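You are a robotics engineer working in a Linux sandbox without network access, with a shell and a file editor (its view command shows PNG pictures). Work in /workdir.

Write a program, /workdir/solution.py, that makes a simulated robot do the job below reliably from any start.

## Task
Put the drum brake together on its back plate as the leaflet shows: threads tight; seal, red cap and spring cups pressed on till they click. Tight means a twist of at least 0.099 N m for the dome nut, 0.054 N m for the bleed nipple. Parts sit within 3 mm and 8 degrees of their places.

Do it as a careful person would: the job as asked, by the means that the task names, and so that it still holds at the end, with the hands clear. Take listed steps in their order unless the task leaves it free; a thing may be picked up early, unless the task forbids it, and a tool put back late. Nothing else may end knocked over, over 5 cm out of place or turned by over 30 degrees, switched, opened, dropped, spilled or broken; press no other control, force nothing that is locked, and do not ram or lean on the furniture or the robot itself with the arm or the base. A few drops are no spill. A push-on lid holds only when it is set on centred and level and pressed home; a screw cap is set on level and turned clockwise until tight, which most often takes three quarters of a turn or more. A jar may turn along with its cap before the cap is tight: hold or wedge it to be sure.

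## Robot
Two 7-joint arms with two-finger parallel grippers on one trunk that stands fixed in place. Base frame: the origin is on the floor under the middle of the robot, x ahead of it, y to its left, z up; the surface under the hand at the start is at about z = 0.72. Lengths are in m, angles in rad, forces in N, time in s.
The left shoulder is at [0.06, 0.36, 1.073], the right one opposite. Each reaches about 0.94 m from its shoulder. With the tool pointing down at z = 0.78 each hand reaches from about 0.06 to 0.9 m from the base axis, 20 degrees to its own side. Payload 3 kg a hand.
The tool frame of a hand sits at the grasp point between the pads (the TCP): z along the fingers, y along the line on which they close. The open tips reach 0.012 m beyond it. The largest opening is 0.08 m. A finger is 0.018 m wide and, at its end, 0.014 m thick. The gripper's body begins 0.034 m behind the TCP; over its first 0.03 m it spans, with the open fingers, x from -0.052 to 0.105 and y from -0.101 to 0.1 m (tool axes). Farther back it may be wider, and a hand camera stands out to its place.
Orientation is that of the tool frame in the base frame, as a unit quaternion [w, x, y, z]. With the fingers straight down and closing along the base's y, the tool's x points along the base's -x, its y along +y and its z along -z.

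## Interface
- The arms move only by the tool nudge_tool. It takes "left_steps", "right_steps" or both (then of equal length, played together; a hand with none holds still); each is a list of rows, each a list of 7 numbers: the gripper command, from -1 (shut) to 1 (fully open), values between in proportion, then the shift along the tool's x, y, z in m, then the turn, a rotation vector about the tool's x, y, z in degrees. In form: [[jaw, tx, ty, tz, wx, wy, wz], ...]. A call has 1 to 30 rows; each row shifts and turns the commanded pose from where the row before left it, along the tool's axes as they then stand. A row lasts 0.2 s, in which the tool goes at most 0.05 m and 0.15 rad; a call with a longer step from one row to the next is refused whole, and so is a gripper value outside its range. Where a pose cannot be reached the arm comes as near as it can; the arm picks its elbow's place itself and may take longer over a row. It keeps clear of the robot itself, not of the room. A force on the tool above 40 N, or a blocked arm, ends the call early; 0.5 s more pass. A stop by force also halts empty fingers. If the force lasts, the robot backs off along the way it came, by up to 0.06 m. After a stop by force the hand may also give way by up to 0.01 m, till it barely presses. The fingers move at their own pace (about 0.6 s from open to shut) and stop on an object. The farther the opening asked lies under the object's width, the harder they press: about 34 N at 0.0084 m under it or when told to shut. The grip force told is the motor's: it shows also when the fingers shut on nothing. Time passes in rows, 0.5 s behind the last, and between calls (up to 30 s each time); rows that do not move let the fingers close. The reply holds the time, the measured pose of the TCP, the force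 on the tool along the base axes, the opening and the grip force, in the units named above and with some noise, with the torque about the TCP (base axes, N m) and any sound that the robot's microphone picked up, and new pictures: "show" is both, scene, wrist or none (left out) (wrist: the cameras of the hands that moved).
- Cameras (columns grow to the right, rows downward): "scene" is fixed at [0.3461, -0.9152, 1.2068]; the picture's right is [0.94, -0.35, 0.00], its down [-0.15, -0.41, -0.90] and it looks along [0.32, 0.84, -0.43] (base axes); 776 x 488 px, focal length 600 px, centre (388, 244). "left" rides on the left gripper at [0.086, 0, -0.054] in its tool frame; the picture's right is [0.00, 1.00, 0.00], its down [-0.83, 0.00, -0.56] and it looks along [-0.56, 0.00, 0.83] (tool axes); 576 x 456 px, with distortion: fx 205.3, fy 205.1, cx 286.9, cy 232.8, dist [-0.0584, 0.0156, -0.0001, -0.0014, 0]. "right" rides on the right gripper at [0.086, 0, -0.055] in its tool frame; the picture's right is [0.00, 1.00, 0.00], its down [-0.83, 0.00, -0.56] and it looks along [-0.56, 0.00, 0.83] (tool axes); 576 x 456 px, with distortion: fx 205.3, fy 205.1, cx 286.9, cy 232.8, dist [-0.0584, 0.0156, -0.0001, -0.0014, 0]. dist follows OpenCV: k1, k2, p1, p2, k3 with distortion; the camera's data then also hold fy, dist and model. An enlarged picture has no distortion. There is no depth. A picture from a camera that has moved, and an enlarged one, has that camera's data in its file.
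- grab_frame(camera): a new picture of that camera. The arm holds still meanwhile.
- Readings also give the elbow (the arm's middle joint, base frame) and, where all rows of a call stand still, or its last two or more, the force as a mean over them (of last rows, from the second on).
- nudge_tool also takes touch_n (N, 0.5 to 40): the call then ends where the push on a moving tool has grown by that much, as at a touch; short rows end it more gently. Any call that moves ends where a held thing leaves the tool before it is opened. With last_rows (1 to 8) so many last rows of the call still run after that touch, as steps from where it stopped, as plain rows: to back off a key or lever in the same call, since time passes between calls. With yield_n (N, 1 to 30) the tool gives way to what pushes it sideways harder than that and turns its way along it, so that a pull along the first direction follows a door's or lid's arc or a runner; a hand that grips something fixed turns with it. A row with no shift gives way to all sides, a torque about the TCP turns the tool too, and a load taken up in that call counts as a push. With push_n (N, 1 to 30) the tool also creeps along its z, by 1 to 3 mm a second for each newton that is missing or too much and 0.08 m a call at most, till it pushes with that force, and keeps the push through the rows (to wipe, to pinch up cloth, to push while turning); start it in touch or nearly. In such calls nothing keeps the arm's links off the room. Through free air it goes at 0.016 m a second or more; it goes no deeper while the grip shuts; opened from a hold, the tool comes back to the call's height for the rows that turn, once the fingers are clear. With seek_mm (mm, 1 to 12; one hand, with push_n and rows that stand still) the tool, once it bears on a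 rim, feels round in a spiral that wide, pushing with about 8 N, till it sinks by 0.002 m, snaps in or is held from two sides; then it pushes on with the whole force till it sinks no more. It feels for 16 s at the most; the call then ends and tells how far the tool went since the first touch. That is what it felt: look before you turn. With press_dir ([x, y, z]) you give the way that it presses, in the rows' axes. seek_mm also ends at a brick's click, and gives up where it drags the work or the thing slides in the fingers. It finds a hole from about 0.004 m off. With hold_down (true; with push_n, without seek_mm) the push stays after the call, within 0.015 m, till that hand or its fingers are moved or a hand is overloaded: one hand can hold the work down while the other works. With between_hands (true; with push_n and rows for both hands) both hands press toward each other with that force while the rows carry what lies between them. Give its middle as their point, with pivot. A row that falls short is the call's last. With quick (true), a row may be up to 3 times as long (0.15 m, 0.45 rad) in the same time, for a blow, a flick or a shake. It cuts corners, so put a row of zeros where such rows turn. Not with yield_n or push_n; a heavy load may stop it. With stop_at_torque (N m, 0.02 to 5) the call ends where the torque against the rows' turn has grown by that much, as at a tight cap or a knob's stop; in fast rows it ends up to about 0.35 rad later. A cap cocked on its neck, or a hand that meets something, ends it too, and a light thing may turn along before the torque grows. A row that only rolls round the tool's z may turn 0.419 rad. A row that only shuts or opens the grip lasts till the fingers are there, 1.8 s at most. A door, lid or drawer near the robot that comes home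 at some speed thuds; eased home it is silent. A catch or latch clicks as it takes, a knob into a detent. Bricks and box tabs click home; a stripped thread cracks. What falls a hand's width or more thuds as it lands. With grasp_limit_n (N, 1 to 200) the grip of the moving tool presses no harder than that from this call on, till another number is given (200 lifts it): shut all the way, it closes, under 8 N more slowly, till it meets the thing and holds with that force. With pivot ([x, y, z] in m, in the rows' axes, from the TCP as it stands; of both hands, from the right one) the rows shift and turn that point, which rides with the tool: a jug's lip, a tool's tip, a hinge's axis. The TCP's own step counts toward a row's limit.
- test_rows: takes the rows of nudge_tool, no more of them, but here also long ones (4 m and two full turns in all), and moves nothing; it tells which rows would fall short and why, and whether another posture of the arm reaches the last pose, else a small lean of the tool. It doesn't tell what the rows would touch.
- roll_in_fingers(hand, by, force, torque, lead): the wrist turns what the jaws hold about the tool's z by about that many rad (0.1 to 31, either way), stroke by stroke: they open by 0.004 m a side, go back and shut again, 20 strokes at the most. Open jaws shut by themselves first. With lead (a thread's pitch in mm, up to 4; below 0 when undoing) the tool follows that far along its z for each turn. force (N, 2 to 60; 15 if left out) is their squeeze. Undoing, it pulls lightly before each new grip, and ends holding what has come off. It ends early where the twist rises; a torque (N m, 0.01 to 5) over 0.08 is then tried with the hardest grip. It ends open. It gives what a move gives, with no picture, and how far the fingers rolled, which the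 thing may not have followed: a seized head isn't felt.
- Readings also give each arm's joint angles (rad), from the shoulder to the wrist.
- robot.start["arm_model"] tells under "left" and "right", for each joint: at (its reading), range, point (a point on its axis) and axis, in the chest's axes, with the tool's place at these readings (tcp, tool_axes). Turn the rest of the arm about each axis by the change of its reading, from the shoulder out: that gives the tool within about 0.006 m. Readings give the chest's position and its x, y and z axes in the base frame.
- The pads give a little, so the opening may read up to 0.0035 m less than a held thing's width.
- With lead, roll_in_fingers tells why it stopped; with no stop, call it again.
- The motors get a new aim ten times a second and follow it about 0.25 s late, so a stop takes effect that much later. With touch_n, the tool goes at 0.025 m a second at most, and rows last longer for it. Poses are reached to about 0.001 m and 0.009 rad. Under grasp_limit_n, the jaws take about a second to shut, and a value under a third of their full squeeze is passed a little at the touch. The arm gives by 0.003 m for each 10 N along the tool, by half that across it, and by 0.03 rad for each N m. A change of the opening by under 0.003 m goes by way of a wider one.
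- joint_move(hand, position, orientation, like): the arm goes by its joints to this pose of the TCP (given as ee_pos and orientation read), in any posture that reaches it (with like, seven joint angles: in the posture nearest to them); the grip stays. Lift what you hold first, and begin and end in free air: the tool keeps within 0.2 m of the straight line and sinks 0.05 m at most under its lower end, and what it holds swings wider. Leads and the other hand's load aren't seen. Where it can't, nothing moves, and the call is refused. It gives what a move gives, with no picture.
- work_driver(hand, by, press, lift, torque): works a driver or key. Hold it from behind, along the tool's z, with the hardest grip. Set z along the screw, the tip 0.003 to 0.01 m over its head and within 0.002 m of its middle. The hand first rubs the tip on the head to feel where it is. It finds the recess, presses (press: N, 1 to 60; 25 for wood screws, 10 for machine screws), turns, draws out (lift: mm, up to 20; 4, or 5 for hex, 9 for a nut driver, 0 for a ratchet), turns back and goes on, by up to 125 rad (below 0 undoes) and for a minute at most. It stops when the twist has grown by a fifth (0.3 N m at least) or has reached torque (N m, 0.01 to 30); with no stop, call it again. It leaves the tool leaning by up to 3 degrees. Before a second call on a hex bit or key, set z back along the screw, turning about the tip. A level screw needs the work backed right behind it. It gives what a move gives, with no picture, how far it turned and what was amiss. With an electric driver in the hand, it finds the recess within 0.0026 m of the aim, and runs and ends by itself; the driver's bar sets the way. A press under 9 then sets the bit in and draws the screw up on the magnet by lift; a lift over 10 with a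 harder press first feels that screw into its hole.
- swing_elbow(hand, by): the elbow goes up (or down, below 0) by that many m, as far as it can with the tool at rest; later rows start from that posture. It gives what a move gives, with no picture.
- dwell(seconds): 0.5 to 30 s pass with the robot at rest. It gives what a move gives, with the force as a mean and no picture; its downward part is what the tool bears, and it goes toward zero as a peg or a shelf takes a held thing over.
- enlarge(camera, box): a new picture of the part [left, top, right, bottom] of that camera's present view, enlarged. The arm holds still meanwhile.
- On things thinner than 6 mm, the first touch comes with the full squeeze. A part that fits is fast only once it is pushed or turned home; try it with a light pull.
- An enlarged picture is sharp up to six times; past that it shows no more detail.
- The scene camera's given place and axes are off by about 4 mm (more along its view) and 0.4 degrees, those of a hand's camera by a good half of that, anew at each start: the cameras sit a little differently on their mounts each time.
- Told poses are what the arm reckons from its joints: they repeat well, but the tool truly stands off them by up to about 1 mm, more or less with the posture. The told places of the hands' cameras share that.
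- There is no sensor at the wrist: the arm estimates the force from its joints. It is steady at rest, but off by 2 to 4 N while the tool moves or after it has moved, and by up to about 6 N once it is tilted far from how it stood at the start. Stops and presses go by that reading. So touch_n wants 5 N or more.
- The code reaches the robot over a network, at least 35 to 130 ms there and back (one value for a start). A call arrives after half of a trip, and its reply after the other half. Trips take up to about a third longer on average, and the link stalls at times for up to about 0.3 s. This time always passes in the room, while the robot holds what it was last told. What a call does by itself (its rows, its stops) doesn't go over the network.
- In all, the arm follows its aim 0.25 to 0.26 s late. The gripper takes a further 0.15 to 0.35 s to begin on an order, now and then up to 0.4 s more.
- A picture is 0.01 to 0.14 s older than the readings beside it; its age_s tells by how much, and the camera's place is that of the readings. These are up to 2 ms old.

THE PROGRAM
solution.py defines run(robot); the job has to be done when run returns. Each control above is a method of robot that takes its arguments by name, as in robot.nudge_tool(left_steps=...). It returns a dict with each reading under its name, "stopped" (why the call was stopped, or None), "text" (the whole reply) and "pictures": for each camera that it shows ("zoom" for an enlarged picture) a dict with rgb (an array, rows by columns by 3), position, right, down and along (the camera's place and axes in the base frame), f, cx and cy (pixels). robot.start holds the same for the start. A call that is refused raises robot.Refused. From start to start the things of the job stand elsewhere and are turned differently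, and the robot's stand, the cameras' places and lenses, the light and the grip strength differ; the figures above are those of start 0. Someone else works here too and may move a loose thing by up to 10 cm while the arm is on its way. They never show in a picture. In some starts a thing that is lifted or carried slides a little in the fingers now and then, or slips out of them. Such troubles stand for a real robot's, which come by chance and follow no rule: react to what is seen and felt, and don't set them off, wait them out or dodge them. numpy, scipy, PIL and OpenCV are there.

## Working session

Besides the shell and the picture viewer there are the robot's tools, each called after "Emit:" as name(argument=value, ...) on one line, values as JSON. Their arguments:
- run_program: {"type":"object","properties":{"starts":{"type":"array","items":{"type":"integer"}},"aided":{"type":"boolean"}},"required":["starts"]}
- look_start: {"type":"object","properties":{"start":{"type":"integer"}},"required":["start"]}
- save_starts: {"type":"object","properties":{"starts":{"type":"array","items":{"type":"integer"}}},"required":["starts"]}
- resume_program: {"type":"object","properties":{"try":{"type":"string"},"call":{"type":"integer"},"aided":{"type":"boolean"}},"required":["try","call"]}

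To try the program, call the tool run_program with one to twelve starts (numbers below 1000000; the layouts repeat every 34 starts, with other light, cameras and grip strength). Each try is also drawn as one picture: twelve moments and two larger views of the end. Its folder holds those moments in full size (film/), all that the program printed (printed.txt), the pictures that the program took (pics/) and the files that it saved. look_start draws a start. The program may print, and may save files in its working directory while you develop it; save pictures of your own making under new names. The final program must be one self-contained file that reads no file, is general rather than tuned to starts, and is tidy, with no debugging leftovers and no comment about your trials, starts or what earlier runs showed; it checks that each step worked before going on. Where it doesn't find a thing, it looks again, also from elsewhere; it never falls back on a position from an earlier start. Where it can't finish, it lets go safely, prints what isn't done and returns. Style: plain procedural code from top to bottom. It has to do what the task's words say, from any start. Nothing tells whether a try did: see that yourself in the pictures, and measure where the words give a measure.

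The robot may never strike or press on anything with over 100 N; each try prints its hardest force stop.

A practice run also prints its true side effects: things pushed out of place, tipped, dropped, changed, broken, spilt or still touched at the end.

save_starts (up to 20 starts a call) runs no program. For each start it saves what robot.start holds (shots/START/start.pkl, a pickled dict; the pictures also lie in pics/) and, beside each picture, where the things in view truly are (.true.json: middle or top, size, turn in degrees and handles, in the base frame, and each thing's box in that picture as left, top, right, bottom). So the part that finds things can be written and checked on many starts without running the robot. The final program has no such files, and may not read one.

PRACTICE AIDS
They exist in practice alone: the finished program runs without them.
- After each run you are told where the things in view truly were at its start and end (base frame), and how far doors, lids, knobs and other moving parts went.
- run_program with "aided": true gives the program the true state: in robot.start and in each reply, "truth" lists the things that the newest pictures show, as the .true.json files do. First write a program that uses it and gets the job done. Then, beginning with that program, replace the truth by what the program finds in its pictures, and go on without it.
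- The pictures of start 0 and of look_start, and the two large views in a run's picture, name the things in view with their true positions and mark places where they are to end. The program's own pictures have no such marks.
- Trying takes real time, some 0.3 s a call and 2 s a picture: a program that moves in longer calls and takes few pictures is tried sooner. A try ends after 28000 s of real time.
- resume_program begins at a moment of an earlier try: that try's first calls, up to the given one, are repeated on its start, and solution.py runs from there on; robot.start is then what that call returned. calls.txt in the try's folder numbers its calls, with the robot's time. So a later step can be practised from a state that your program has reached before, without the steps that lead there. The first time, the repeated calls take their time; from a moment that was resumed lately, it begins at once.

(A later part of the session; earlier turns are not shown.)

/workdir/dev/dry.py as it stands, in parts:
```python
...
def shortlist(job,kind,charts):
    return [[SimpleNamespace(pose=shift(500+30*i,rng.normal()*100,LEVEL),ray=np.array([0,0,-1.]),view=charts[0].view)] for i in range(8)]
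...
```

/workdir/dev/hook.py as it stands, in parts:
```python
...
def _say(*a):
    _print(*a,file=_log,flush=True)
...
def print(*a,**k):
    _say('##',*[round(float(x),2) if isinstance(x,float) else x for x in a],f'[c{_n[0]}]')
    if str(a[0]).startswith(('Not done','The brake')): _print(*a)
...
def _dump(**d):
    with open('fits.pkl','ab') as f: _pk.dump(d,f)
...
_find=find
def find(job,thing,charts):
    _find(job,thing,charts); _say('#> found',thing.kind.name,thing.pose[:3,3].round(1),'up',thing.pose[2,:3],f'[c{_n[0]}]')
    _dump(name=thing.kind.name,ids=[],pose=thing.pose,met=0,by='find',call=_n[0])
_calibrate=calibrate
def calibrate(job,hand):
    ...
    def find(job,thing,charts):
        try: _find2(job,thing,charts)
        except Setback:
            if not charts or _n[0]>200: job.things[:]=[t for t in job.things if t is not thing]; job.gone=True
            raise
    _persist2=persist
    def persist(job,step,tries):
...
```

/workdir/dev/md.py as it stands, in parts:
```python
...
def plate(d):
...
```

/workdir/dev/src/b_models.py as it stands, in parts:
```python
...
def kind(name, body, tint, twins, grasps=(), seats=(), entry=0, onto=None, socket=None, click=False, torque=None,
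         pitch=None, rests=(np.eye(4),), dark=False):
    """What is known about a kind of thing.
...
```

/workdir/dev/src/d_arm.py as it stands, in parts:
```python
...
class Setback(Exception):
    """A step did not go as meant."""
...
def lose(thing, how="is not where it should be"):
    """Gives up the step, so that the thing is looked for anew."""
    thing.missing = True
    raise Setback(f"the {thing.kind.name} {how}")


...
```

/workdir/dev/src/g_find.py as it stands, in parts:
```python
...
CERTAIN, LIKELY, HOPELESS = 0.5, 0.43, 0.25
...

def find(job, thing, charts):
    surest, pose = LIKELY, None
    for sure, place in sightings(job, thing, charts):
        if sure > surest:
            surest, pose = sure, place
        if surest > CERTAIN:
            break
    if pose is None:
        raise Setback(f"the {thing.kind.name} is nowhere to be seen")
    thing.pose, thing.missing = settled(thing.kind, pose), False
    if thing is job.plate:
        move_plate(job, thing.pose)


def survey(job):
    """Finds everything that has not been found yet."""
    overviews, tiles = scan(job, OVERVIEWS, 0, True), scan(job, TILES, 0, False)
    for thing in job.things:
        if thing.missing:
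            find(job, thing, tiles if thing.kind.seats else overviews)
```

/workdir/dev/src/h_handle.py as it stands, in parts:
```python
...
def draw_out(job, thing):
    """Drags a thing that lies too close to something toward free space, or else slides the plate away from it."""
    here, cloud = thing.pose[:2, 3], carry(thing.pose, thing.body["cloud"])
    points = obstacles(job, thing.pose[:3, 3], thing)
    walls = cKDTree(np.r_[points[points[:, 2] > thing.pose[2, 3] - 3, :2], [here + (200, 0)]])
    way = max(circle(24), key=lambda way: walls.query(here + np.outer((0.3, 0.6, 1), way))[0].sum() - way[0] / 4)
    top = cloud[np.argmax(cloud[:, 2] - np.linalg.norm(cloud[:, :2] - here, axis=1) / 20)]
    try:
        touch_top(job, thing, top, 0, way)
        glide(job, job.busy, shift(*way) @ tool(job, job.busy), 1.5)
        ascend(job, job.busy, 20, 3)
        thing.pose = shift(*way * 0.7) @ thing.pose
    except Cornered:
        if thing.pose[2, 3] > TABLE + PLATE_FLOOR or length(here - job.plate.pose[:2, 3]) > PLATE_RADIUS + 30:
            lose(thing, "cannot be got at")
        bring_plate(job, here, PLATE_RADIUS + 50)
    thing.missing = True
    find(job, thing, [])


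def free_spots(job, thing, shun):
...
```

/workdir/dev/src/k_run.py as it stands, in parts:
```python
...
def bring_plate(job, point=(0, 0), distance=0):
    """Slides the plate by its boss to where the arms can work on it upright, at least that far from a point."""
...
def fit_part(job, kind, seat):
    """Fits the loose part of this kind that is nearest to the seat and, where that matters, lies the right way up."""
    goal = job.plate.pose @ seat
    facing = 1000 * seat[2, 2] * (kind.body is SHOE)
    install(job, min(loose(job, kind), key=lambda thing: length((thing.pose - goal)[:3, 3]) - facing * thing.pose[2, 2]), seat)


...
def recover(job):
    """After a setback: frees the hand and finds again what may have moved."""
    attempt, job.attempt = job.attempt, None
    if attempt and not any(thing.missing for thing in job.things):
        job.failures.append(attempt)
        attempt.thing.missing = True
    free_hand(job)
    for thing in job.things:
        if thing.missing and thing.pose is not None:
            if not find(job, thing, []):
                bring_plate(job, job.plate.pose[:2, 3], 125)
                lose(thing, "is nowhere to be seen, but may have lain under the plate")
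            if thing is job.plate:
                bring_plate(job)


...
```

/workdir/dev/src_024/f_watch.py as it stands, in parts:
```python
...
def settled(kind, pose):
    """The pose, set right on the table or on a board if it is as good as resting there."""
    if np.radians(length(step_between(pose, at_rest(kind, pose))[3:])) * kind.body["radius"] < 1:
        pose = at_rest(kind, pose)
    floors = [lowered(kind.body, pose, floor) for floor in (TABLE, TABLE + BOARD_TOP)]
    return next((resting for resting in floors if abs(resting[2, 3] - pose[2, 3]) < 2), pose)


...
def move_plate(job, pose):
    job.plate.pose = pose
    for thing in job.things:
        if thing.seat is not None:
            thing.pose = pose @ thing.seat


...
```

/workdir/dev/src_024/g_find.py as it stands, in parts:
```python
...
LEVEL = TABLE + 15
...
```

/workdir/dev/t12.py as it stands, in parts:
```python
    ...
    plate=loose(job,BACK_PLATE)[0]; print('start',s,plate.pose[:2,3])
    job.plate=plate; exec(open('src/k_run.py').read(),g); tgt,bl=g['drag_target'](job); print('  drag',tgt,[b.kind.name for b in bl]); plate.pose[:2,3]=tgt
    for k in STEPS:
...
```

```bash
cd /workdir/dev; python3 - <<'EOF'
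import re
def sub(path, old, new):
    s=open(path).read(); assert s.count(old)==1,(path,old,s.count(old)); open(path,'w').write(s.replace(old,new))
sub('src/g_find.py','''def find(job, thing, charts):
    surest, pose = LIKELY, None
''','''def find(job, thing, charts):
    """Looks for a thing till it is surely seen, or else takes its likeliest place; tells whether there was one."""
    surest, pose = LIKELY, None
''')
sub('src/g_find.py','''    if pose is None:
        raise Setback(f"the {thing.kind.name} is nowhere to be seen")
    thing.pose, thing.missing = settled(thing.kind, pose), False
    if thing is job.plate:
        move_plate(job, thing.pose)
''','''    if pose is not None:
        thing.pose, thing.missing = settled(thing.kind, pose), False
        if thing is job.plate:
            move_plate(job, thing.pose)
    return pose is not None
''')
sub('src/g_find.py','''        if thing.missing:
            find(job, thing, tiles if thing.kind.seats else overviews)''','''        if thing.missing and not find(job, thing, tiles if thing.kind.seats else overviews):
            lose(thing, "is nowhere to be seen")''')
sub('src/h_handle.py','''    thing.missing = True
    find(job, thing, [])
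''','''    thing.missing = True
    if not find(job, thing, []):
        lose(thing)
''')
sub('src/k_run.py','''            if not find(job, thing, []):
                bring_plate(job, job.plate.pose[:2, 3], 125)
                lose(thing, "is nowhere to be seen, but may have lain under the plate")
''','''            if not find(job, thing, []):
                if thing.kind.seats:
                    bring_plate(job, job.plate.pose[:2, 3], 125)
                lose(thing, "is nowhere to be seen")
''')
sub('src/k_run.py','''    """After a setback: frees the hand and finds again what may have moved."""''','''    """After a setback: frees the hand and finds again what may have moved, sliding the plate off what it may hide."""''')
sub('src/k_run.py','''    """Fits the loose part of this kind that is nearest to the seat and, where that matters, lies the right way up."""''','''    """Fits the loose part of this kind that is nearest to the seat, and for a shoe rather one that lies the right way up."""''')
sub('hook.py','''    _find(job,thing,charts); _say('#> found',thing.kind.name,thing.pose[:3,3].round(1),'up',thing.pose[2,:3],f'[c{_n[0]}]')
    _dump(name=thing.kind.name,ids=[],pose=thing.pose,met=0,by='find',call=_n[0])
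''','''    if not _find(job,thing,charts):
        print('NOT FOUND',thing.kind.name); return False
    _say('#> found',thing.kind.name,thing.pose[:3,3].round(1),'up',thing.pose[2,:3],f'[c{_n[0]}]')
    _dump(name=thing.kind.name,ids=[],pose=thing.pose,met=0,by='find',call=_n[0]); return True
''')
sub('hook.py','''        try: _find2(job,thing,charts)
        except Setback:
            if not charts or _n[0]>200: job.things[:]=[t for t in job.things if t is not thing]; job.gone=True
            raise
''','''        if _find2(job,thing,charts): return True
        thing.unfound=getattr(thing,'unfound',0)+1
        if thing.unfound>1 and (not charts or _n[0]>200):
            job.things[:]=[t for t in job.things if t is not thing]; job.gone=True
        return False
''')
EOF
python3 build.py hook; cat dry.py; cat bd.py; cat bs.py
```

```text
1998 lines
"""dry run of /workdir/solution.py with a kinematic stub and stubbed vision: catches python errors only"""
import sys,os,pickle,numpy as np,shutil,time
start=sys.argv[1]; SRC=sys.argv[2] if len(sys.argv)>2 else '022_start35'
d=f'/tmp/dry_start{start}'; shutil.rmtree(d,ignore_errors=True); os.makedirs(d); os.chdir(d)
src=open('/workdir/solution.py').read(); k=src.find('# ======== dev hook'); k=len(src) if k<0 else k
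G={'__name__':'sol'}; exec(compile(src[:k],'solution.py','exec'),G); globals().update({a:b for a,b in G.items() if a[:2]!='__'})
import glob
st=pickle.load(open(sorted(glob.glob(f'/workdir/runs/{SRC}/st*.pkl'))[2],'rb'))
V=pickle.load(open(sorted(glob.glob(f'/workdir/runs/{SRC}/v*.pkl'))[10],'rb'))
rng=np.random.default_rng(int(start))
def frames():
    f=sys._getframe()
    while f: yield f; f=f.f_back
class Robot:
    class Refused(Exception): pass
    def __init__(s):
        s.P=dict(left=shift(657,16,1057)@DOWN,right=shift(403,-353,1072)@DOWN); s.w=dict(left=80,right=80); s.obj=dict(left=0,right=0); s.t=0; s.turned=0
        s.start=s.reply(); s.start['pictures']={h:dict(rgb=np.zeros((456,576,3),np.uint8),f=205,cx=288,cy=230) for h in HANDS}
    def reply(s,text='',stopped=None):
        s.t+=1; r=dict(text=text,stopped=stopped,time=s.t)
        for h in HANDS:
            r.update({h+'_ee_pos':s.P[h][:3,3]/1000,h+'_orientation':np.roll(Rotation.from_matrix(s.P[h][:3,:3]).as_quat(),1),h+'_grip_width':s.w[h]/1000,h+'_force':[0,0,0],h+'_moment':[0,0,0],h+'_joint angles':[0]*7,h+'_gripper_force':0})
        return r
    def nudge_tool(s,**k):
        h='left' if 'left_steps' in k else 'right'; rows=k[h+'_steps']; assert 1<=len(rows)<=30; text=''
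        F={f.f_code.co_name:f for f in frames()}
        for r in rows:
            assert all(type(x) in(float,int) for x in r),r
            assert length(r[1:4])<=0.0501 and length(r[4:])<=(8.59 if r[4] or r[5] else 24),r
            s.P[h]=s.P[h]@shift(*np.multiply(r[1:4],1000))@turn(*r[4:]); ask=(r[0]+1)*40
            if ask<s.w[h]-1 and not s.obj[h]:
                for f in frames():
                    L=f.f_locals
                    if f.f_code.co_name=='grip' and 'goal' in L: s.obj[h]=L['hold'].width-.5
                    if f.f_code.co_name=='screw_in' and 'sunk' in L: s.obj[h]=L['grasp'].width-.5
            if ask>s.obj[h]+1: s.obj[h]=0
            s.w[h]=max(ask,s.obj[h])
        if 'touch_n' in k and 'set_on' in F: s.P[h]=shift(z=3)@s.P[h]
        if 'push_n' in k: text='heard: snap'
        if 'stroke' in F:
            s.turned+=1
            if s.turned%5==0: s.w[h]+=1
        return s.reply(text)
    def swing_elbow(s,**k): return s.reply()
    def joint_move(s,**k): return s.reply()
    def enlarge(s,**k): return dict(s.reply(),pictures=dict(zoom=dict(rgb=V['rgb'],f=V['f'],cx=288,cy=228)))
used=set()
def best_fit(job,thing,starts,rise,views):
    if rng.random()<(.15 if thing.pose is None else .7): return np.float64(0.1),starts[0]
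    if thing.pose is None:
        i=next(i for i,t in enumerate(st['things']) if t[0]==thing.kind.name and i not in used); used.add(i); return np.float64(.7),st['things'][i][1]
    if thing is job.plate: return np.float64(.7),thing.pose
    if thing.body is SHOE: return np.float64(.7),lowered(thing.body,shift(*free_spots(job,thing,np.empty((0,2)))[0])@turn(x=180*(thing.pose[2,2]<0)))
    return np.float64(.7),lowered(thing.body,shift(*free_spots(job,thing,np.empty((0,2)))[0])@turn(z=rng.random()*360)@thing.kind.rests[rng.integers(len(thing.kind.rests))])
def shortlist(job,kind,charts):
    return [[SimpleNamespace(pose=shift(500+30*i,rng.normal()*100,LEVEL),ray=np.array([0,0,-1.]),view=charts[0].view)] for i in range(8)]
def refit(job,thing,views,give,families,*a,**k):
    if rng.random()<.01: return thing.pose,np.float64(.1)
    return thing.pose,np.float64(.7)
G.update(best_fit=best_fit,shortlist=shortlist,refit=refit,calibrate=lambda job,hand:True,mapped=lambda job,view,middle,reach:SimpleNamespace(view=view))
exec(compile(src[k:],'hook','exec'),G)
t=time.time(); G['run'](Robot()); print(f'{time.time()-t:.0f}s')
if os.path.exists('log.txt'): os.system("grep '^##' log.txt | cut -c4-70 | tr '\\n' ' ' | cut -c1-1500; rm v*.pkl")
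"""bd.py part of [filter]: rank of the true lead after drops"""
from off import *
from eps import episodes
TRUE={('102',175):(494,-1,729),('102',426):(521,-121,726),('102',711):(628,-113,784),('106',174):(273,-352,733),('106',296):(515,-166,726),('106',656):(599,44,762),
('110',247):(559,-121,751),('110',306):(667,-59,726),('110',512):(506,12,728),('110',765):(573,107,752),('110',875):(613,58,761),('110',1138):(604,55,772),('102',660):(632,50,748),('106',608):(522,86,735),('110',1025):(570,-83,737)}
E=[e for r in ('024_start102','024_start106','024_start110','022_start36','022_start43') for e in episodes(r)]
if len(sys.argv)>3: E=[e for e in E if str(e[2]) in sys.argv[3].split(',')]
def chart(v):
    o=v['pose'][:3,3]; d=v['pose'][:3,:3]@np.r_[((288,228)-v['centre'])/v['f'],1]; return mapped(None,v,(o+d*(720-o[2])/d[2])[:2],230)
for run,name,c,e,ok in E[int(sys.argv[1])::int(sys.argv[2])]:
    vs=[v for v in (load(run,i) for i in ids(run) if c<i<=min(e,c+150)) if v['pose'][2,3]>985]
    if not vs: continue
    t=TRUE.get((run[9:],c)) or [f for f in fits(run) if f['by']=='find' and f['call']==e][0]['pose'][:3,3]
    job=job_at(vs[0]); kind=KIND[name]; r=kind.body['radius']; res=[]
    for n in sorted({min(2,len(vs)),min(17,len(vs))}):
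        if n>2 and c not in(174,189,330) and ok: continue
        t0=time.process_time(); G_=shortlist(job,kind,[chart(v) for v in vs[:n]],True); rank=99; info=''
        for k,g in enumerate(G_):
            u=unit(g[0].ray); d=t-carry(g[0].pose,(kind.body['points'].min(0)+kind.body['points'].max(0))/2)
            if length(d-u*(d@u))<6+0.3*r: rank=k; info=f'{g[0].score:.2f} fl{g[0].floor:.0f} up{g[0].pose[2,:3].round(1)}'; break
        res.append(f'n{n} rank {rank} {info} top {G_[0][0].score:.2f} {time.process_time()-t0:.0f}s')
        if rank<99:
            g=G_[rank]; ex=[f for f in fits(run) if f['by']=='examine' and c<f['ids'][0]<=e and length(f['starts'][0][:2,3]-np.array(t[:2]))<10+0.4*r]
            if ex:
                th=[x for x in job.things if x.kind is kind and x.missing][0]
                sure,pose=best_fit(job,th,[l.pose for l in g[:3]]+[grounded(kind.body,l.pose,l.ray,l.floor) for l in g],g[0].ray,[load(run,i) for i in ex[0]['ids']])
                res.append(f'exam {sure:.2f} {pose[:3,3].round()} {pose[2,:3].round(1)}')
    print(run[9:],c,name,np.round(t),' | '.join(res),flush=True)
"""bs.py part of : rank of the true lead in survey shortlists"""
from off import *
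part,of=int(sys.argv[1]),int(sys.argv[2]); runs=sys.argv[3].split(',')
for run in runs[part::of]:
    run='0'+run.replace(':','_start'); F=fits(run); S=int(run.split('start')[1])%34; T=truth(S); out=[]; t0=time.process_time()
    finds=[f for f in F if f['by']=='find'][:17]; job=job_at(load(run,ids(run)[30])); 
    for t in job.things: t.missing=True
    ov,ch=tiles(run,job)
    for th,f in zip(job.things,finds):
        name=th.kind.name; assert name==f['name']; r=th.body['radius']
        trues=[g['pose'] for g,x in zip(finds,job.things) if g['name']==name and x.missing]
        G_=shortlist(job,th.kind,ch if th.kind.seats else ov,*([False] if 'STOREYS' in G else [])); rank=99
        for k,g in enumerate(G_):
            u=unit(g[0].ray); ds=[p[:3,3]-g[0].pose[:3,3] for p in trues]
            if min(length(d-u*(d@u)) for d in ds)<6+0.3*r: rank=k; break
        if rank: out.append(f'{name.split()[-1]}:{rank}')
        th.pose,th.missing=f['pose'],False
    print(run,out,f'{time.process_time()-t0:.0f}s',flush=True)
```

```bash
cd /workdir/dev; cat src/a_geo.py src/c_see.py; cat exp.py res.py
```

```text
from functools import partial
from itertools import product
from types import SimpleNamespace

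import cv2
import numpy as np
from scipy.spatial import cKDTree
from scipy.spatial.transform import Rotation

# ---------------------------------------------------------------- poses

UP = np.array([0.0, 0.0, 1.0])


def shift(x=0.0, y=0.0, z=0.0):
    pose = np.eye(4)
    pose[:3, 3] = x, y, z
    return pose


def turn(x=0.0, y=0.0, z=0.0):
    """The pose that turns by a rotation vector in degrees."""
    pose = np.eye(4)
    pose[:3, :3] = cv2.Rodrigues(np.radians([x, y, z]))[0]
    return pose


def inverse(pose):
    return np.linalg.inv(pose)


def carry(pose, points):
    return np.asarray(points) @ pose[:3, :3].T + pose[:3, 3]


def turn_of(pose):
    return np.degrees(Rotation.from_matrix(pose[:3, :3]).as_rotvec())


def nudged(pose, step):
    """The pose shifted by step[:3] and turned about its own origin by step[3:], in base axes."""
    moved = turn(*step[3:]) @ pose
    moved[:3, 3] = pose[:3, 3] + step[:3]
    return moved


def step_between(pose, goal):
    return np.r_[goal[:3, 3] - pose[:3, 3], turn_of(goal @ inverse(pose))]


def unit(vectors):
    return vectors / (np.linalg.norm(vectors, axis=-1, keepdims=True) + 1e-12)


def length(vector):
    return float(np.linalg.norm(vector))


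def bearing(vector):
    return np.degrees(np.arctan2(vector[..., 1], vector[..., 0]))


def angle_between(a, b):
    return np.degrees(np.arccos(np.clip(unit(a) @ unit(b), -1, 1)))


# ---------------------------------------------------------------- solids

GRAIN = 0.1


def arc(radius, start, end, count, centre=(0, 0)):
    angles = np.radians(np.linspace(start, end, count))
    return np.c_[np.cos(angles), np.sin(angles)] * radius + centre


def circle(radius, centre=(0, 0), sides=24):
    return arc(radius, 0, 360, sides + 1, centre)[:-1]


def section(loops):
    """A raster of the area inside the first loop and outside the others."""
    corner = np.min(loops[0], 0) - 0.5
    columns, rows = np.ceil((np.max(loops[0], 0) + 0.5 - corner) / GRAIN).astype(int)
    raster = np.zeros((rows, columns), np.uint8)
    cv2.fillPoly(raster, [np.round((loop - corner) / GRAIN).astype(np.int32) for loop in loops], 1)
    return cv2.erode(raster, np.ones((3, 3), np.uint8)) > 0, corner


def turned(profile, at=np.eye(4), sides=24):
    """A solid of revolution; the profile lists (radius, height) from the underside round to the top."""
    profile = np.array(profile, float)
    outline = circle(1, sides=sides)
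    skin = np.array([np.c_[outline * radius, np.full(sides, height)] for radius, height in profile])
    raster, corner = section([np.r_[[[-0.4, profile[0, 1]]], profile, [[-0.4, profile[-1, 1]]]]])
    return dict(round=True, skins=[skin], raster=raster, corner=corner, at=at)


def slab(outline, low, high, holes=(), at=np.eye(4)):
    """An outline with holes, drawn up from one height to another."""
    loops = [np.array(loop, float) for loop in (outline, *holes)]
    skins = []
    for index, loop in enumerate(loops):
        if (cv2.contourArea(loop.astype(np.float32), True) > 0) != (index == 0):
            loop = loop[::-1]
        skins.append(np.array([np.c_[loop, np.full(len(loop), height)] for height in (low, high)]))
    raster, corner = section(loops)
    return dict(round=False, skins=skins, raster=raster, corner=corner, at=at)


def block(x0, x1, y0, y1, z0, z1, holes=(), at=np.eye(4)):
    return slab([(x0, y0), (x1, y0), (x1, y1), (x0, y1)], z0, z1, holes, at)


def shape(solids, pitch):
    """A body made of solids, with points every `pitch` along the borders between its facets."""
    borders = []
    for solid in solids:
        corners = np.concatenate([skin.reshape(-1, 3) for skin in solid["skins"]])
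        solid["bounds"] = corners.min(0), corners.max(0)
        for skin in solid["skins"]:
            beside = np.roll(skin, -1, 1)
            facets = unit(np.cross(beside[1:] - skin[:-1], skin[1:] - beside[:-1]))
            lid = np.broadcast_to(UP, facets[:1].shape)
            rings = skin, beside, np.r_[-lid, facets], np.r_[facets, lid]
            ribs = skin[:-1], skin[1:], np.roll(facets, 1, 1), facets
            for lines in rings, ribs:
                start, end, one, other = (part.reshape(-1, 3) for part in lines)
                spans = np.linalg.norm(end - start, axis=1)
                if lines is rings:
                    reach = np.r_[0, np.cumsum(spans)]
                    marks = np.arange(pitch / 2, reach[-1], pitch)
                    line = np.searchsorted(reach, marks) - 1
                    share = (marks - reach[line]) / spans[line]
                else:
                    counts = np.round(spans / pitch).astype(int)
                    line = np.repeat(np.arange(len(spans)), counts)
                    share = (np.arange(len(line)) - (np.cumsum(counts) - counts)[line] + 0.5) / counts[line]
                axes = solid["at"][:3, :3].T
                points = carry(solid["at"], start[line] + (end - start)[line] * share[:, None])
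                borders.append([points, unit(end - start)[line] @ axes, one[line] @ axes, other[line] @ axes])
    points, along, one, other = (np.concatenate(column) for column in zip(*borders))
    body = dict(solids=solids)
    lifted = points + 0.25 * unit(one + other)
    bare = ~inside(body, lifted)
    body.update(points=points[bare], lifted=lifted[bare], along=along[bare], one=one[bare], other=other[bare])
    body["sharp"] = np.sum(one * other, 1)[bare] < 0.87
    body["radius"] = np.linalg.norm(points, axis=1).max()
    skin = np.concatenate([body["points"], *(faces(solid) for solid in solids if not solid["round"])])
    body["cloud"] = skin[np.unique(np.round(skin / max(1.5, 2 * pitch)), axis=0, return_index=True)[1]]
    return body


def faces(solid):
    """Points on the two flat faces of a slab."""
    flat = np.argwhere(solid["raster"][::20, ::20])[:, ::-1] * 20 * GRAIN + solid["corner"]
    return np.concatenate([carry(solid["at"], np.c_[flat, np.full(len(flat), z)]) for _, _, z in solid["bounds"]])


def inside(body, points):
    within = np.zeros(len(points), bool)
    for solid in body["solids"]:
        local = (points - solid["at"][:3, 3]) @ solid["at"][:3, :3]
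        low, high = solid["bounds"]
        near = np.flatnonzero((local[:, 2] > low[2] + GRAIN) & (local[:, 2] < high[2] - GRAIN)
                              & (local[:, 0] > low[0]) & (local[:, 0] < high[0])
                              & (local[:, 1] > low[1]) & (local[:, 1] < high[1]))
        x, y, z = local[near].T
        flat = np.c_[np.hypot(x, y), z] if solid["round"] else np.c_[x, y]
        column, row = np.round((flat - solid["corner"]) / GRAIN).astype(int).T
        within[near] |= solid["raster"][row, np.minimum(column, solid["raster"].shape[1] - 1)]
    return within

# ---------------------------------------------------------------- fitting shapes to pictures

SIGHT = np.cumsum(np.minimum(0.3 * 1.15 ** np.arange(56), 2.0))


def project(view, points):
    """Pixels and depths of points in the base frame."""
    local = (points - view["pose"][:3, 3]) @ view["pose"][:3, :3]
    depth = np.maximum(local[..., 2], 1.0)
    return local[..., :2] / depth[..., None] * view["f"] + view["centre"], depth


def in_picture(view, pixels, border=3):
    rows, columns = view["image"].shape[:2]
    return np.all((pixels > border) & (pixels < (columns - border - 1, rows - border - 1)), -1)


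def hidden(body, pose, points, eye):
    """Which points the body hides from the eye."""
    points, eye = carry(inverse(pose), points), carry(inverse(pose), eye)
    rays = unit(eye - points)
    ahead = -np.sum(points * rays, 1)
    half_chord = np.sqrt(np.maximum(body["radius"] ** 2 - np.sum(points ** 2, 1) + ahead ** 2, 0))
    near = np.flatnonzero((half_chord > 0) & (ahead + half_chord > 0))
    reach = np.maximum(ahead - half_chord, 0)[near, None] + SIGHT[SIGHT < 2 * body["radius"]]
    probes = points[near, None] + rays[near, None] * reach[..., None]
    covered = np.zeros(len(points), bool)
    covered[near] = inside(body, probes.reshape(-1, 3)).reshape(reach.shape).any(1)
    return covered


def edges_in_view(body, pose, view, screens=(), most=500):
    """Indices of the body's edge points that the picture shows, and which of them lie on a contour."""
    eye = view["pose"][:3, 3]
    rays = carry(inverse(pose), eye) - body["points"]
    one, other = np.sum(rays * body["one"], 1) > 0, np.sum(rays * body["other"], 1) > 0
    seen = np.flatnonzero((one != other) | (body["sharp"] & one))
    seen = seen[in_picture(view, project(view, carry(pose, body["points"][seen]))[0])]
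    seen = seen[np.linspace(0, len(seen) - 1, min(len(seen), most)).astype(int)]
    for screen, place in [(body, pose), *screens]:
        seen = seen[~hidden(screen, place, carry(pose, body["lifted"][seen]), eye)]
    return seen, (one != other)[seen]


def edge_pixels(body, pose, view, seen):
    """Where edge points fall in the picture, the normals there, and how a step of the pose moves them."""
    points = carry(pose, body["points"][seen])
    pixels, depth = project(view, points)
    along = unit(project(view, points + 0.1 * body["along"][seen] @ pose[:3, :3].T)[0] - pixels)
    normals = np.c_[-along[:, 1], along[:, 0]]
    slant = np.sum(normals * (pixels - view["centre"]), 1)
    by_shift = np.c_[normals * view["f"], -slant] / depth[:, None] @ view["pose"][:3, :3].T
    return pixels, normals, np.c_[by_shift, np.radians(np.cross(points - pose[:3, 3], by_shift))]


def edge_peaks(view, pixels, normals, span):
    """Offsets and strengths of the picture's edges along each normal."""
    offsets = np.arange(-span - 2, span + 3, dtype=float)
    lines = pixels[:, None] + normals[:, None] * offsets[:, None]
    colour = 0
    for aside in -2, 0, 2:
        where = (lines + aside * normals[:, None, ::-1] * (1, -1)).astype(np.float32)
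        colour = colour + cv2.remap(view["image"], where, None, cv2.INTER_LINEAR, borderMode=cv2.BORDER_REPLICATE)
    slope = np.linalg.norm(colour[:, 2:] - colour[:, :-2], axis=2) / 6
    before, here, after = slope[:, :-2], slope[:, 1:-1], slope[:, 2:]
    fine = np.clip(0.5 * (after - before) / np.maximum(2 * here - before - after, 1e-6), -0.5, 0.5)
    strength = here ** 2 / (here ** 2 + FAINT ** 2) * ((here >= before) & (here > after))
    return offsets[2:-2] + fine, strength


FAINT = 0.3


def fit(body, pose, views, give, search=2.0, screens=(), belief=None):
    """Moves the pose till the body's edges lie on those of the pictures.

    `give` is how far the pose may stray from `belief` (a shift and a turn in base axes, or their
    covariance), `search` how far from its edges to look. Returns the pose and the share of edges met.
    """
    belief = pose if belief is None else belief
    stiffness = np.linalg.inv(np.diag(np.square(give)) if np.ndim(give) == 1 else give)
    met = 0.0
    for widths in ([search, search * 0.7, search * 0.5, search * 0.35], [search * 0.3, search * 0.2, 0.15], [0.1] * 3):
        rows = []
        for view in views:
            seen, contour = edges_in_view(body, pose, view, [*screens, *view["screens"]])
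            if len(seen) > 5:
                pixels, normals, effect = edge_pixels(body, pose, view, seen)
                scale = view["f"] / project(view, pose[:3, 3])[1]
                offsets, strength = edge_peaks(view, pixels, normals, int(min(2.5 * widths[0] * scale + 3, 50)))
                rows.append((effect, offsets, strength, np.where(contour, 1.0, 0.5), scale))
        if not rows:
            return pose, 0.0
        step, pull = np.zeros(6), step_between(pose, belief)
        for width in np.repeat(widths, 2):
            matrix, vector, shares = stiffness.copy(), stiffness @ pull, []
            for effect, offsets, strength, worth, scale in rows:
                blur = max(width * scale, 0.8)
                votes = strength * np.exp(-0.5 * ((offsets - (effect @ step)[:, None]) / blur) ** 2)
                total = votes.sum(1) + 1e-9
                weight = worth * total / (total + 0.15) / (0.7 * blur) ** 2 * min(1, 60 / len(worth))
                matrix += effect.T @ (effect * weight[:, None])
                vector += effect.T @ (weight * np.sum(votes * offsets, 1) / total)
                shares.append((votes.max(1) @ worth, worth.sum()))
            step = np.linalg.solve(matrix, vector)
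            met = np.divide(*np.sum(shares, 0))
        pose = nudged(pose, step)
    return pose, met


def developed(rgb):
    """The picture as smooth floats, with the shadows opened up."""
    return cv2.GaussianBlur(np.sqrt(rgb.astype(np.float32) + 6), (0, 0), 0.7)


def edge_field(image, blur, faint=FAINT):
    """Edges as vectors of twice their angle, so that both signs of contrast count alike."""
    across, down = (cv2.Sobel(image, cv2.CV_32F, *order, scale=1 / 8) for order in ((1, 0), (0, 1)))
    xx, yy, xy = (np.einsum("ijk,ijk->ij", a, b) for a, b in ((across, across), (down, down), (across, down)))
    return cv2.GaussianBlur(np.dstack([xx - yy, 2 * xy]) / (xx + yy + faint ** 2)[..., None], (0, 0), blur)


def doubled(normals):
    return np.stack([normals[..., 0] ** 2 - normals[..., 1] ** 2, 2 * normals[..., 0] * normals[..., 1]], -1)


def agreement(body, poses, views, blur, screens=()):
    """How well the edges agree with the pictures, for each of many poses that look alike."""
    middle = poses[len(poses) // 2]
    scores = np.zeros(len(poses))
    for view in views:
        seen, _ = edges_in_view(body, middle, view, [*screens, *view["screens"]], 120)
        width = max(round(blur * view["f"] / project(view, middle[:3, 3])[1]), 1)
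        if ("field", width) not in view:
            view["field", width] = edge_field(view["image"], width)
        field = view["field", width]
        points = body["points"][seen] @ poses[:, :3, :3].transpose(0, 2, 1) + poses[:, None, :3, 3]
        pixels = project(view, points)[0]
        along = unit(project(view, points + body["along"][seen] @ poses[:, :3, :3].transpose(0, 2, 1))[0] - pixels)
        column, row = np.clip(np.round(pixels), 0, np.array(field.shape[1::-1]) - 1).astype(int).transpose(2, 0, 1)
        scores -= np.sum(np.sum(field[row, column] * doubled(along), 2) * in_picture(view, pixels), 1) / (len(seen) + 10)
    return scores


def likeliest(body, poses, views, blur, count, screens=()):
    poses = np.array(poses)
    return list(poses[np.argsort(-agreement(body, poses, views, blur, screens))[:count]])

def _tz(job):
    r=order(job,'grab_frame',camera='scene'); t=[t for t in r['truth'] if t['name']=='hub seal']; return t and (t[0]['centre'],t[0]['size'],t[0]['tilt'])
def _st(job,hand): return (round(opening(job,hand),1),round(job.now[hand+'_gripper_force'],1),round(tool(job,hand)[2,3],1),'STOP' if job.now['stopped'] else '')
def _try(job,th,hand,lean,shut,squeeze,bite,to=None,heading=20):
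    P=shift(*th.pose[:3,3])@turn(z=heading)@DOWN@turn(y=lean)@shift(0,0,bite-TIP)
    set_jaws(job,hand,54); travel(job,hand,shift(z=16)@P); sight(job,hand,th)
    P=shift(*th.pose[:3,3])@turn(z=heading)@DOWN@turn(y=lean)@shift(0,0,bite-TIP)
    home_in(job,hand,shift(z=11)@P); descend(job,hand,tool(job,hand)[2,3]-P[2,3],2.5,8)
    set_jaws(job,hand,shut,squeeze); w=[_st(job,hand)]
    play(job,hand,np.zeros((3,6))); w.append(_st(job,hand))
    P=tool(job,hand)
    for dz in 2,2,2,2,3,5,6:
        ascend(job,hand,dz,1); w.append(_st(job,hand))
    look(job,hand,tool(job,hand)[:3,3],90)
    t=_tz(job); print('TRY',lean,shut,squeeze,bite,w,t)
    moved=False
    if to is not None and t and t[0][2]*1000>th.pose[2,3]+10:
        d=np.r_[to-th.pose[:2,3],726-th.pose[2,3]]; P=shift(*d)@P; th.pose=shift(*d)@th.pose; moved=True
        try: travel(job,hand,shift(z=22)@P)
        except Setback as e: print(e)
        print('moved',opening(job,hand),_tz(job)); look(job,hand,tool(job,hand)[:3,3],90)
    if t and t[0][2]*1000>th.pose[2,3]+10: descend(job,hand,tool(job,hand)[2,3]-P[2,3],2,6)
    set_jaws(job,hand,54); ascend(job,hand,25); t=_tz(job); print('left',t)
    if t: th.pose=shift(*np.multiply(t[0],1000))
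    return moved
def _run(robot):
    name,call='024_start52',153; _n[0]=call
    S=_pk.load(open(f'/workdir/runs/{name}/st{int(call):04d}.pkl','rb')); K={k.name:k for k in SEARCH_ORDER}
    things=[SimpleNamespace(kind=K[n],body=K[n].body,pose=p,seat=s,missing=m) for n,p,s,m in S['things']]
    job=SimpleNamespace(robot=robot,now=dict(robot.start),jaw=S['jaw'],busy=S['busy'],held=None,camera=S['camera'],white=S['white'],things=things,plate=things[0],failures=[],clicked=False)
    robot.start['pictures']={h:_pk.load(open(f'/workdir/shots/18/start.pkl','rb'))['pictures'][h] for h in HANDS}
    th=loose(job,K['hub seal'])[0]
    spot=free_spots(job,th,np.empty((0,2)))[0]
    for shut,sq in (0,200),(0,6),(30,200): _try(job,th,'right',0,shut,sq,3.5)
    for shut,sq in (0,200),(0,6),(30,200):
        if _try(job,th,'right',0,shut,sq,3.5,spot): break
    for lean,shut,sq,bite in (0,0,200,3),(0,0,6,3),(0,0,3,3),(0,35,200,3),(-20,35,200,2.5),(-20,0,200,2.5),(-30,30,200,2.5),(-30,0,5,2.5): _try(job,th,'right',lean,shut,sq,bite)

# ======== resume from a dumped state
def _run(robot):
    name,call=open('/workdir/dev/resume.txt').read().split(); _n[0]=int(call)
    S=_pk.load(open(f'/workdir/runs/{name}/st{int(call):04d}.pkl','rb')); K={k.name:k for k in SEARCH_ORDER}
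    things=[SimpleNamespace(kind=K[n],body=K[n].body,pose=p,seat=s,missing=m) for n,p,s,m in S['things']]
    job=SimpleNamespace(robot=robot,now=dict(robot.start),jaw=S['jaw'],busy=S['busy'],held=None,camera=S['camera'],white=S['white'],things=things,plate=things[0],failures=[])
    robot.start['pictures']={h:_pk.load(open(f'/workdir/shots/{int(name.split("start")[1])%34}/start.pkl','rb'))['pictures'][h] for h in HANDS}
    _J[0]=job
    to_fit=[(kind,seat) for kind in STEPS for seat in kind.seats][sum(t.seat is not None for t in things):]
    if len(to_fit)==14: persist(job,bring_plate,6)
    while to_fit and persist(job,partial(fit_part,kind=to_fit[0][0],seat=to_fit[0][1]),7): to_fit.pop(0)
    persist(job,retire,2); print("Not done:",[k.name for k,_ in to_fit])
```

```bash
cd /workdir/dev; python3 - <<'EOF'
s=open('dry.py').read()
s=s.replace("def shortlist(job,kind,charts):","def shortlist(job,kind,charts,askew):").replace("rng.normal()*100,LEVEL),ray","rng.normal()*100,735),floor=720.,ray")
s=s.replace(",mapped=lambda job,view,middle,reach:SimpleNamespace(view=view)","")
open('dry.py','w').write(s)
EOF
time python3 dry.py 35; cat d0.txt d1.txt | tail -12
```

```text
== hub seal [ 826. -261.  726.] [c144] == wheel cylinder [700. -56. 742.] [c168] == bleed nipple [ 508. -116.  732.] [c189] == dust cap [ 708. -363.  727.] [c242] == brake shoe [609. 373. 744.] [c267] == brake shoe [608. 497. 744.] [c289] == anchor link [ 655. -283.  740.] [c310] == dome nut [486.  57. 729.] [c332] Setback: the dome nut is not where it should be. [c335] == dome nut [435.  90. 727.] [c360] restand? dome nut [c360] restood True 6s [c380] == dome nut [ 672. -149.  738.] [c436] == adjuster strut [689. 212. 733.] [c489] == steady spring [ 628. -144.  736.] [c511] == steady spring [ 488. -204.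  727.] [c533] == spring cup [ 595. -231.  739.] [c555] == spring cup [ 595. -293.  739.] [c579] The brake is put together. [c603] end cpu 17s sim 604s 
The brake is put together.
27s
102 175 hub seal [494  -1 729] n1 rank 0 1.65 fl720 up[-0.1 -0.1 -1. ] top 1.65 6s | exam 0.77 [494.  -1. 729.] [-0.1 -0.1 -1. ]
102 660 brake shoe [632  50 748] n2 rank 0 2.32 fl720 up[-0.1  0.   1. ] top 2.32 68s | exam 0.74 [632.  50. 748.] [-0.1  0.   1. ]
106 174 wheel cylinder [ 273 -352  733] n2 rank 99  top 1.14 64s | n17 rank 99  top 1.09 63s
106 608 brake shoe [522  86 735] n1 rank 0 2.03 fl720 up[-0.  0.  1.] top 2.03 45s | exam 0.69 [521.  86. 734.] [-0. -0.  1.]
110 247 wheel cylinder [ 559 -121  751] n1 rank 0 2.09 fl720 up[-0. -0.  1.] top 2.09 8s | exam 0.70 [ 559. -121.  751.] [-0. -0.  1.]
110 512 dust cap [506  12 728] n1 rank 0 1.32 fl720 up[ 0.2 -0.   1. ] top 1.32 6s | exam 0.84 [505.  13. 729.] [-0.2  0.6  0.8]
102 426 bleed nipple [ 521 -121  726] n1 rank 0 0.96 fl720 up[ 0.  1. -0.] top 0.96 7s | exam 0.55 [ 521. -121.  726.] [ 0.  1. -0.]
102 711 brake shoe [ 628 -113  784] n2 rank 0 2.08 fl741 up[-0.9 -0.   0.4] top 2.08 89s | exam 0.72 [ 628. -113.  783.] [-0.9 -0.   0.4] | n17 rank 0 2.19 fl720 up[-0.9  0.   0.4] top 2.19 92s | exam 0.72 [ 628. -113.  783.] [-0.9 -0.   0.4]
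106 296 bleed nipple [ 515 -166  726] n1 rank 3 0.78 fl720 up[ 0.1 -0.   1. ] top 0.81 5s | exam 0.63 [ 515. -167.  726.] [-0.  1. -0.]
106 656 brake shoe [599  44 762] n2 rank 0 2.09 fl720 up[-1.   0.1  0.2] top 2.09 49s | exam 0.79 [599.  44. 763.] [-1.  -0.2 -0.2] | n17 rank 0 2.25 fl720 up[-1.  -0.2 -0.2] top 2.25 39s | exam 0.78 [599.  44. 763.] [-1.  -0.2 -0.2]
real	0m28.905s
user	0m17.106s
sys	0m0.448s
```

```bash
cd /workdir/dev; awk 'length>120{print FILENAME":"FNR": "length": "$0}' src/*.py
```

```text
src/b_models.py:166: 121:          small_grasps([1, 3.5], [13], [4, 2.3], 14), [shift(*pin, 45.4) for pin in PINS], 19.6, rests=ENDS_AND_SIDE[:2]),
src/c_see.py:141: 121:         scores -= np.sum(np.sum(field[row, column] * doubled(along), 2) * in_picture(view, pixels), 1) / (len(seen) + 10)
src/f_watch.py:44: 123:     starts = [thing.pose] + [pose for family in families for pose in likeliest(thing.body, family, views, 0.7, 2, screens)]
src/g_find.py:7: 132: OUTSKIRTS = [(x, side * y) for side in (1, -1) for x, y in ((810, 640), (620, 640), (430, 640), (250, 520), (250, 310), (250, 100))]
src/g_find.py:30: 122:     view = dict(pose=shift(*eye) @ NADIR, f=(eye[2] - point[2]) * scale, centre=0, image=np.zeros((size, size), np.uint8))
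src/g_find.py:63: 125:     small, known = (cv2.resize(layer, (fine, fine), interpolation=cv2.INTER_AREA) for layer in (rgb, known_edges(job, plan)))
src/g_find.py:267: 128:     whole, bare = (fit(thing.body, pose, views, [0.01] * 6, 0.3, screens)[1] for screens in ((), screens_for(job, thing, pose)))
src/g_find.py:298: 121:         flipped = best(fit(body, pose @ turn(x=180) @ shift(z=z), views, [3, 3, 3, 8, 8, 8], 1.3)[0] for z in (-2, 0, 2))
src/g_find.py:306: 122:     hand = min(HANDS, key=lambda hand: max(length(from_shoulder(hand, shift(*point))[:2]), 700) - 20 * (hand == job.busy))
src/g_find.py:317: 124:     under = (np.linalg.norm(points[:, :2] - thing.pose[:2, 3], axis=1) < thing.body["radius"]) & (points[:, 2] < lowest + 1)
src/g_find.py:318: 126:     return [lowered(thing.body, thing.pose, floor) for floor in np.arange(points[under, 2].max(initial=TABLE), TABLE - 3, -6)]
src/g_find.py:335: 128:                 starts = [lead.pose for lead in group[:3]] + [grounded(body, lead.pose, lead.ray, lead.floor) for lead in group]
src/h_handle.py:114: 125:              + sum(cramped(room(shift(*spot, -1) @ pose, points, width, width)) for spot in ((0, 0), way)) for pose in poses]
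src/h_handle.py:166: 124:     """Poses for letting go of a part at this spot; a stout one may be left tipped toward its present rest, to fall over."""
src/h_handle.py:173: 121:     return [pose @ twin for tilt in tilts for pose in standings(kind, spot, turn(*axis * tilt) @ kind.rests[index], yaws)
src/i_fit.py:75: 121:     """Turns the gripped hexagon as far as the wrist goes; tells whether it is so tight that it forces the jaws apart."""
src/i_fit.py:98: 122:     start = min((upright @ twin @ grasp.pose for twin in kind.twins), key=lambda pose: abs(attitude(hand, pose)[2] - 100))
src/k_run.py:59: 125:     """Fits the loose part of this kind that is nearest to the seat, and for a shoe rather one that lies the right way up."""
src/k_run.py:62: 127:     install(job, min(loose(job, kind), key=lambda thing: length((thing.pose - goal)[:3, 3]) - facing * thing.pose[2, 2]), seat)
```

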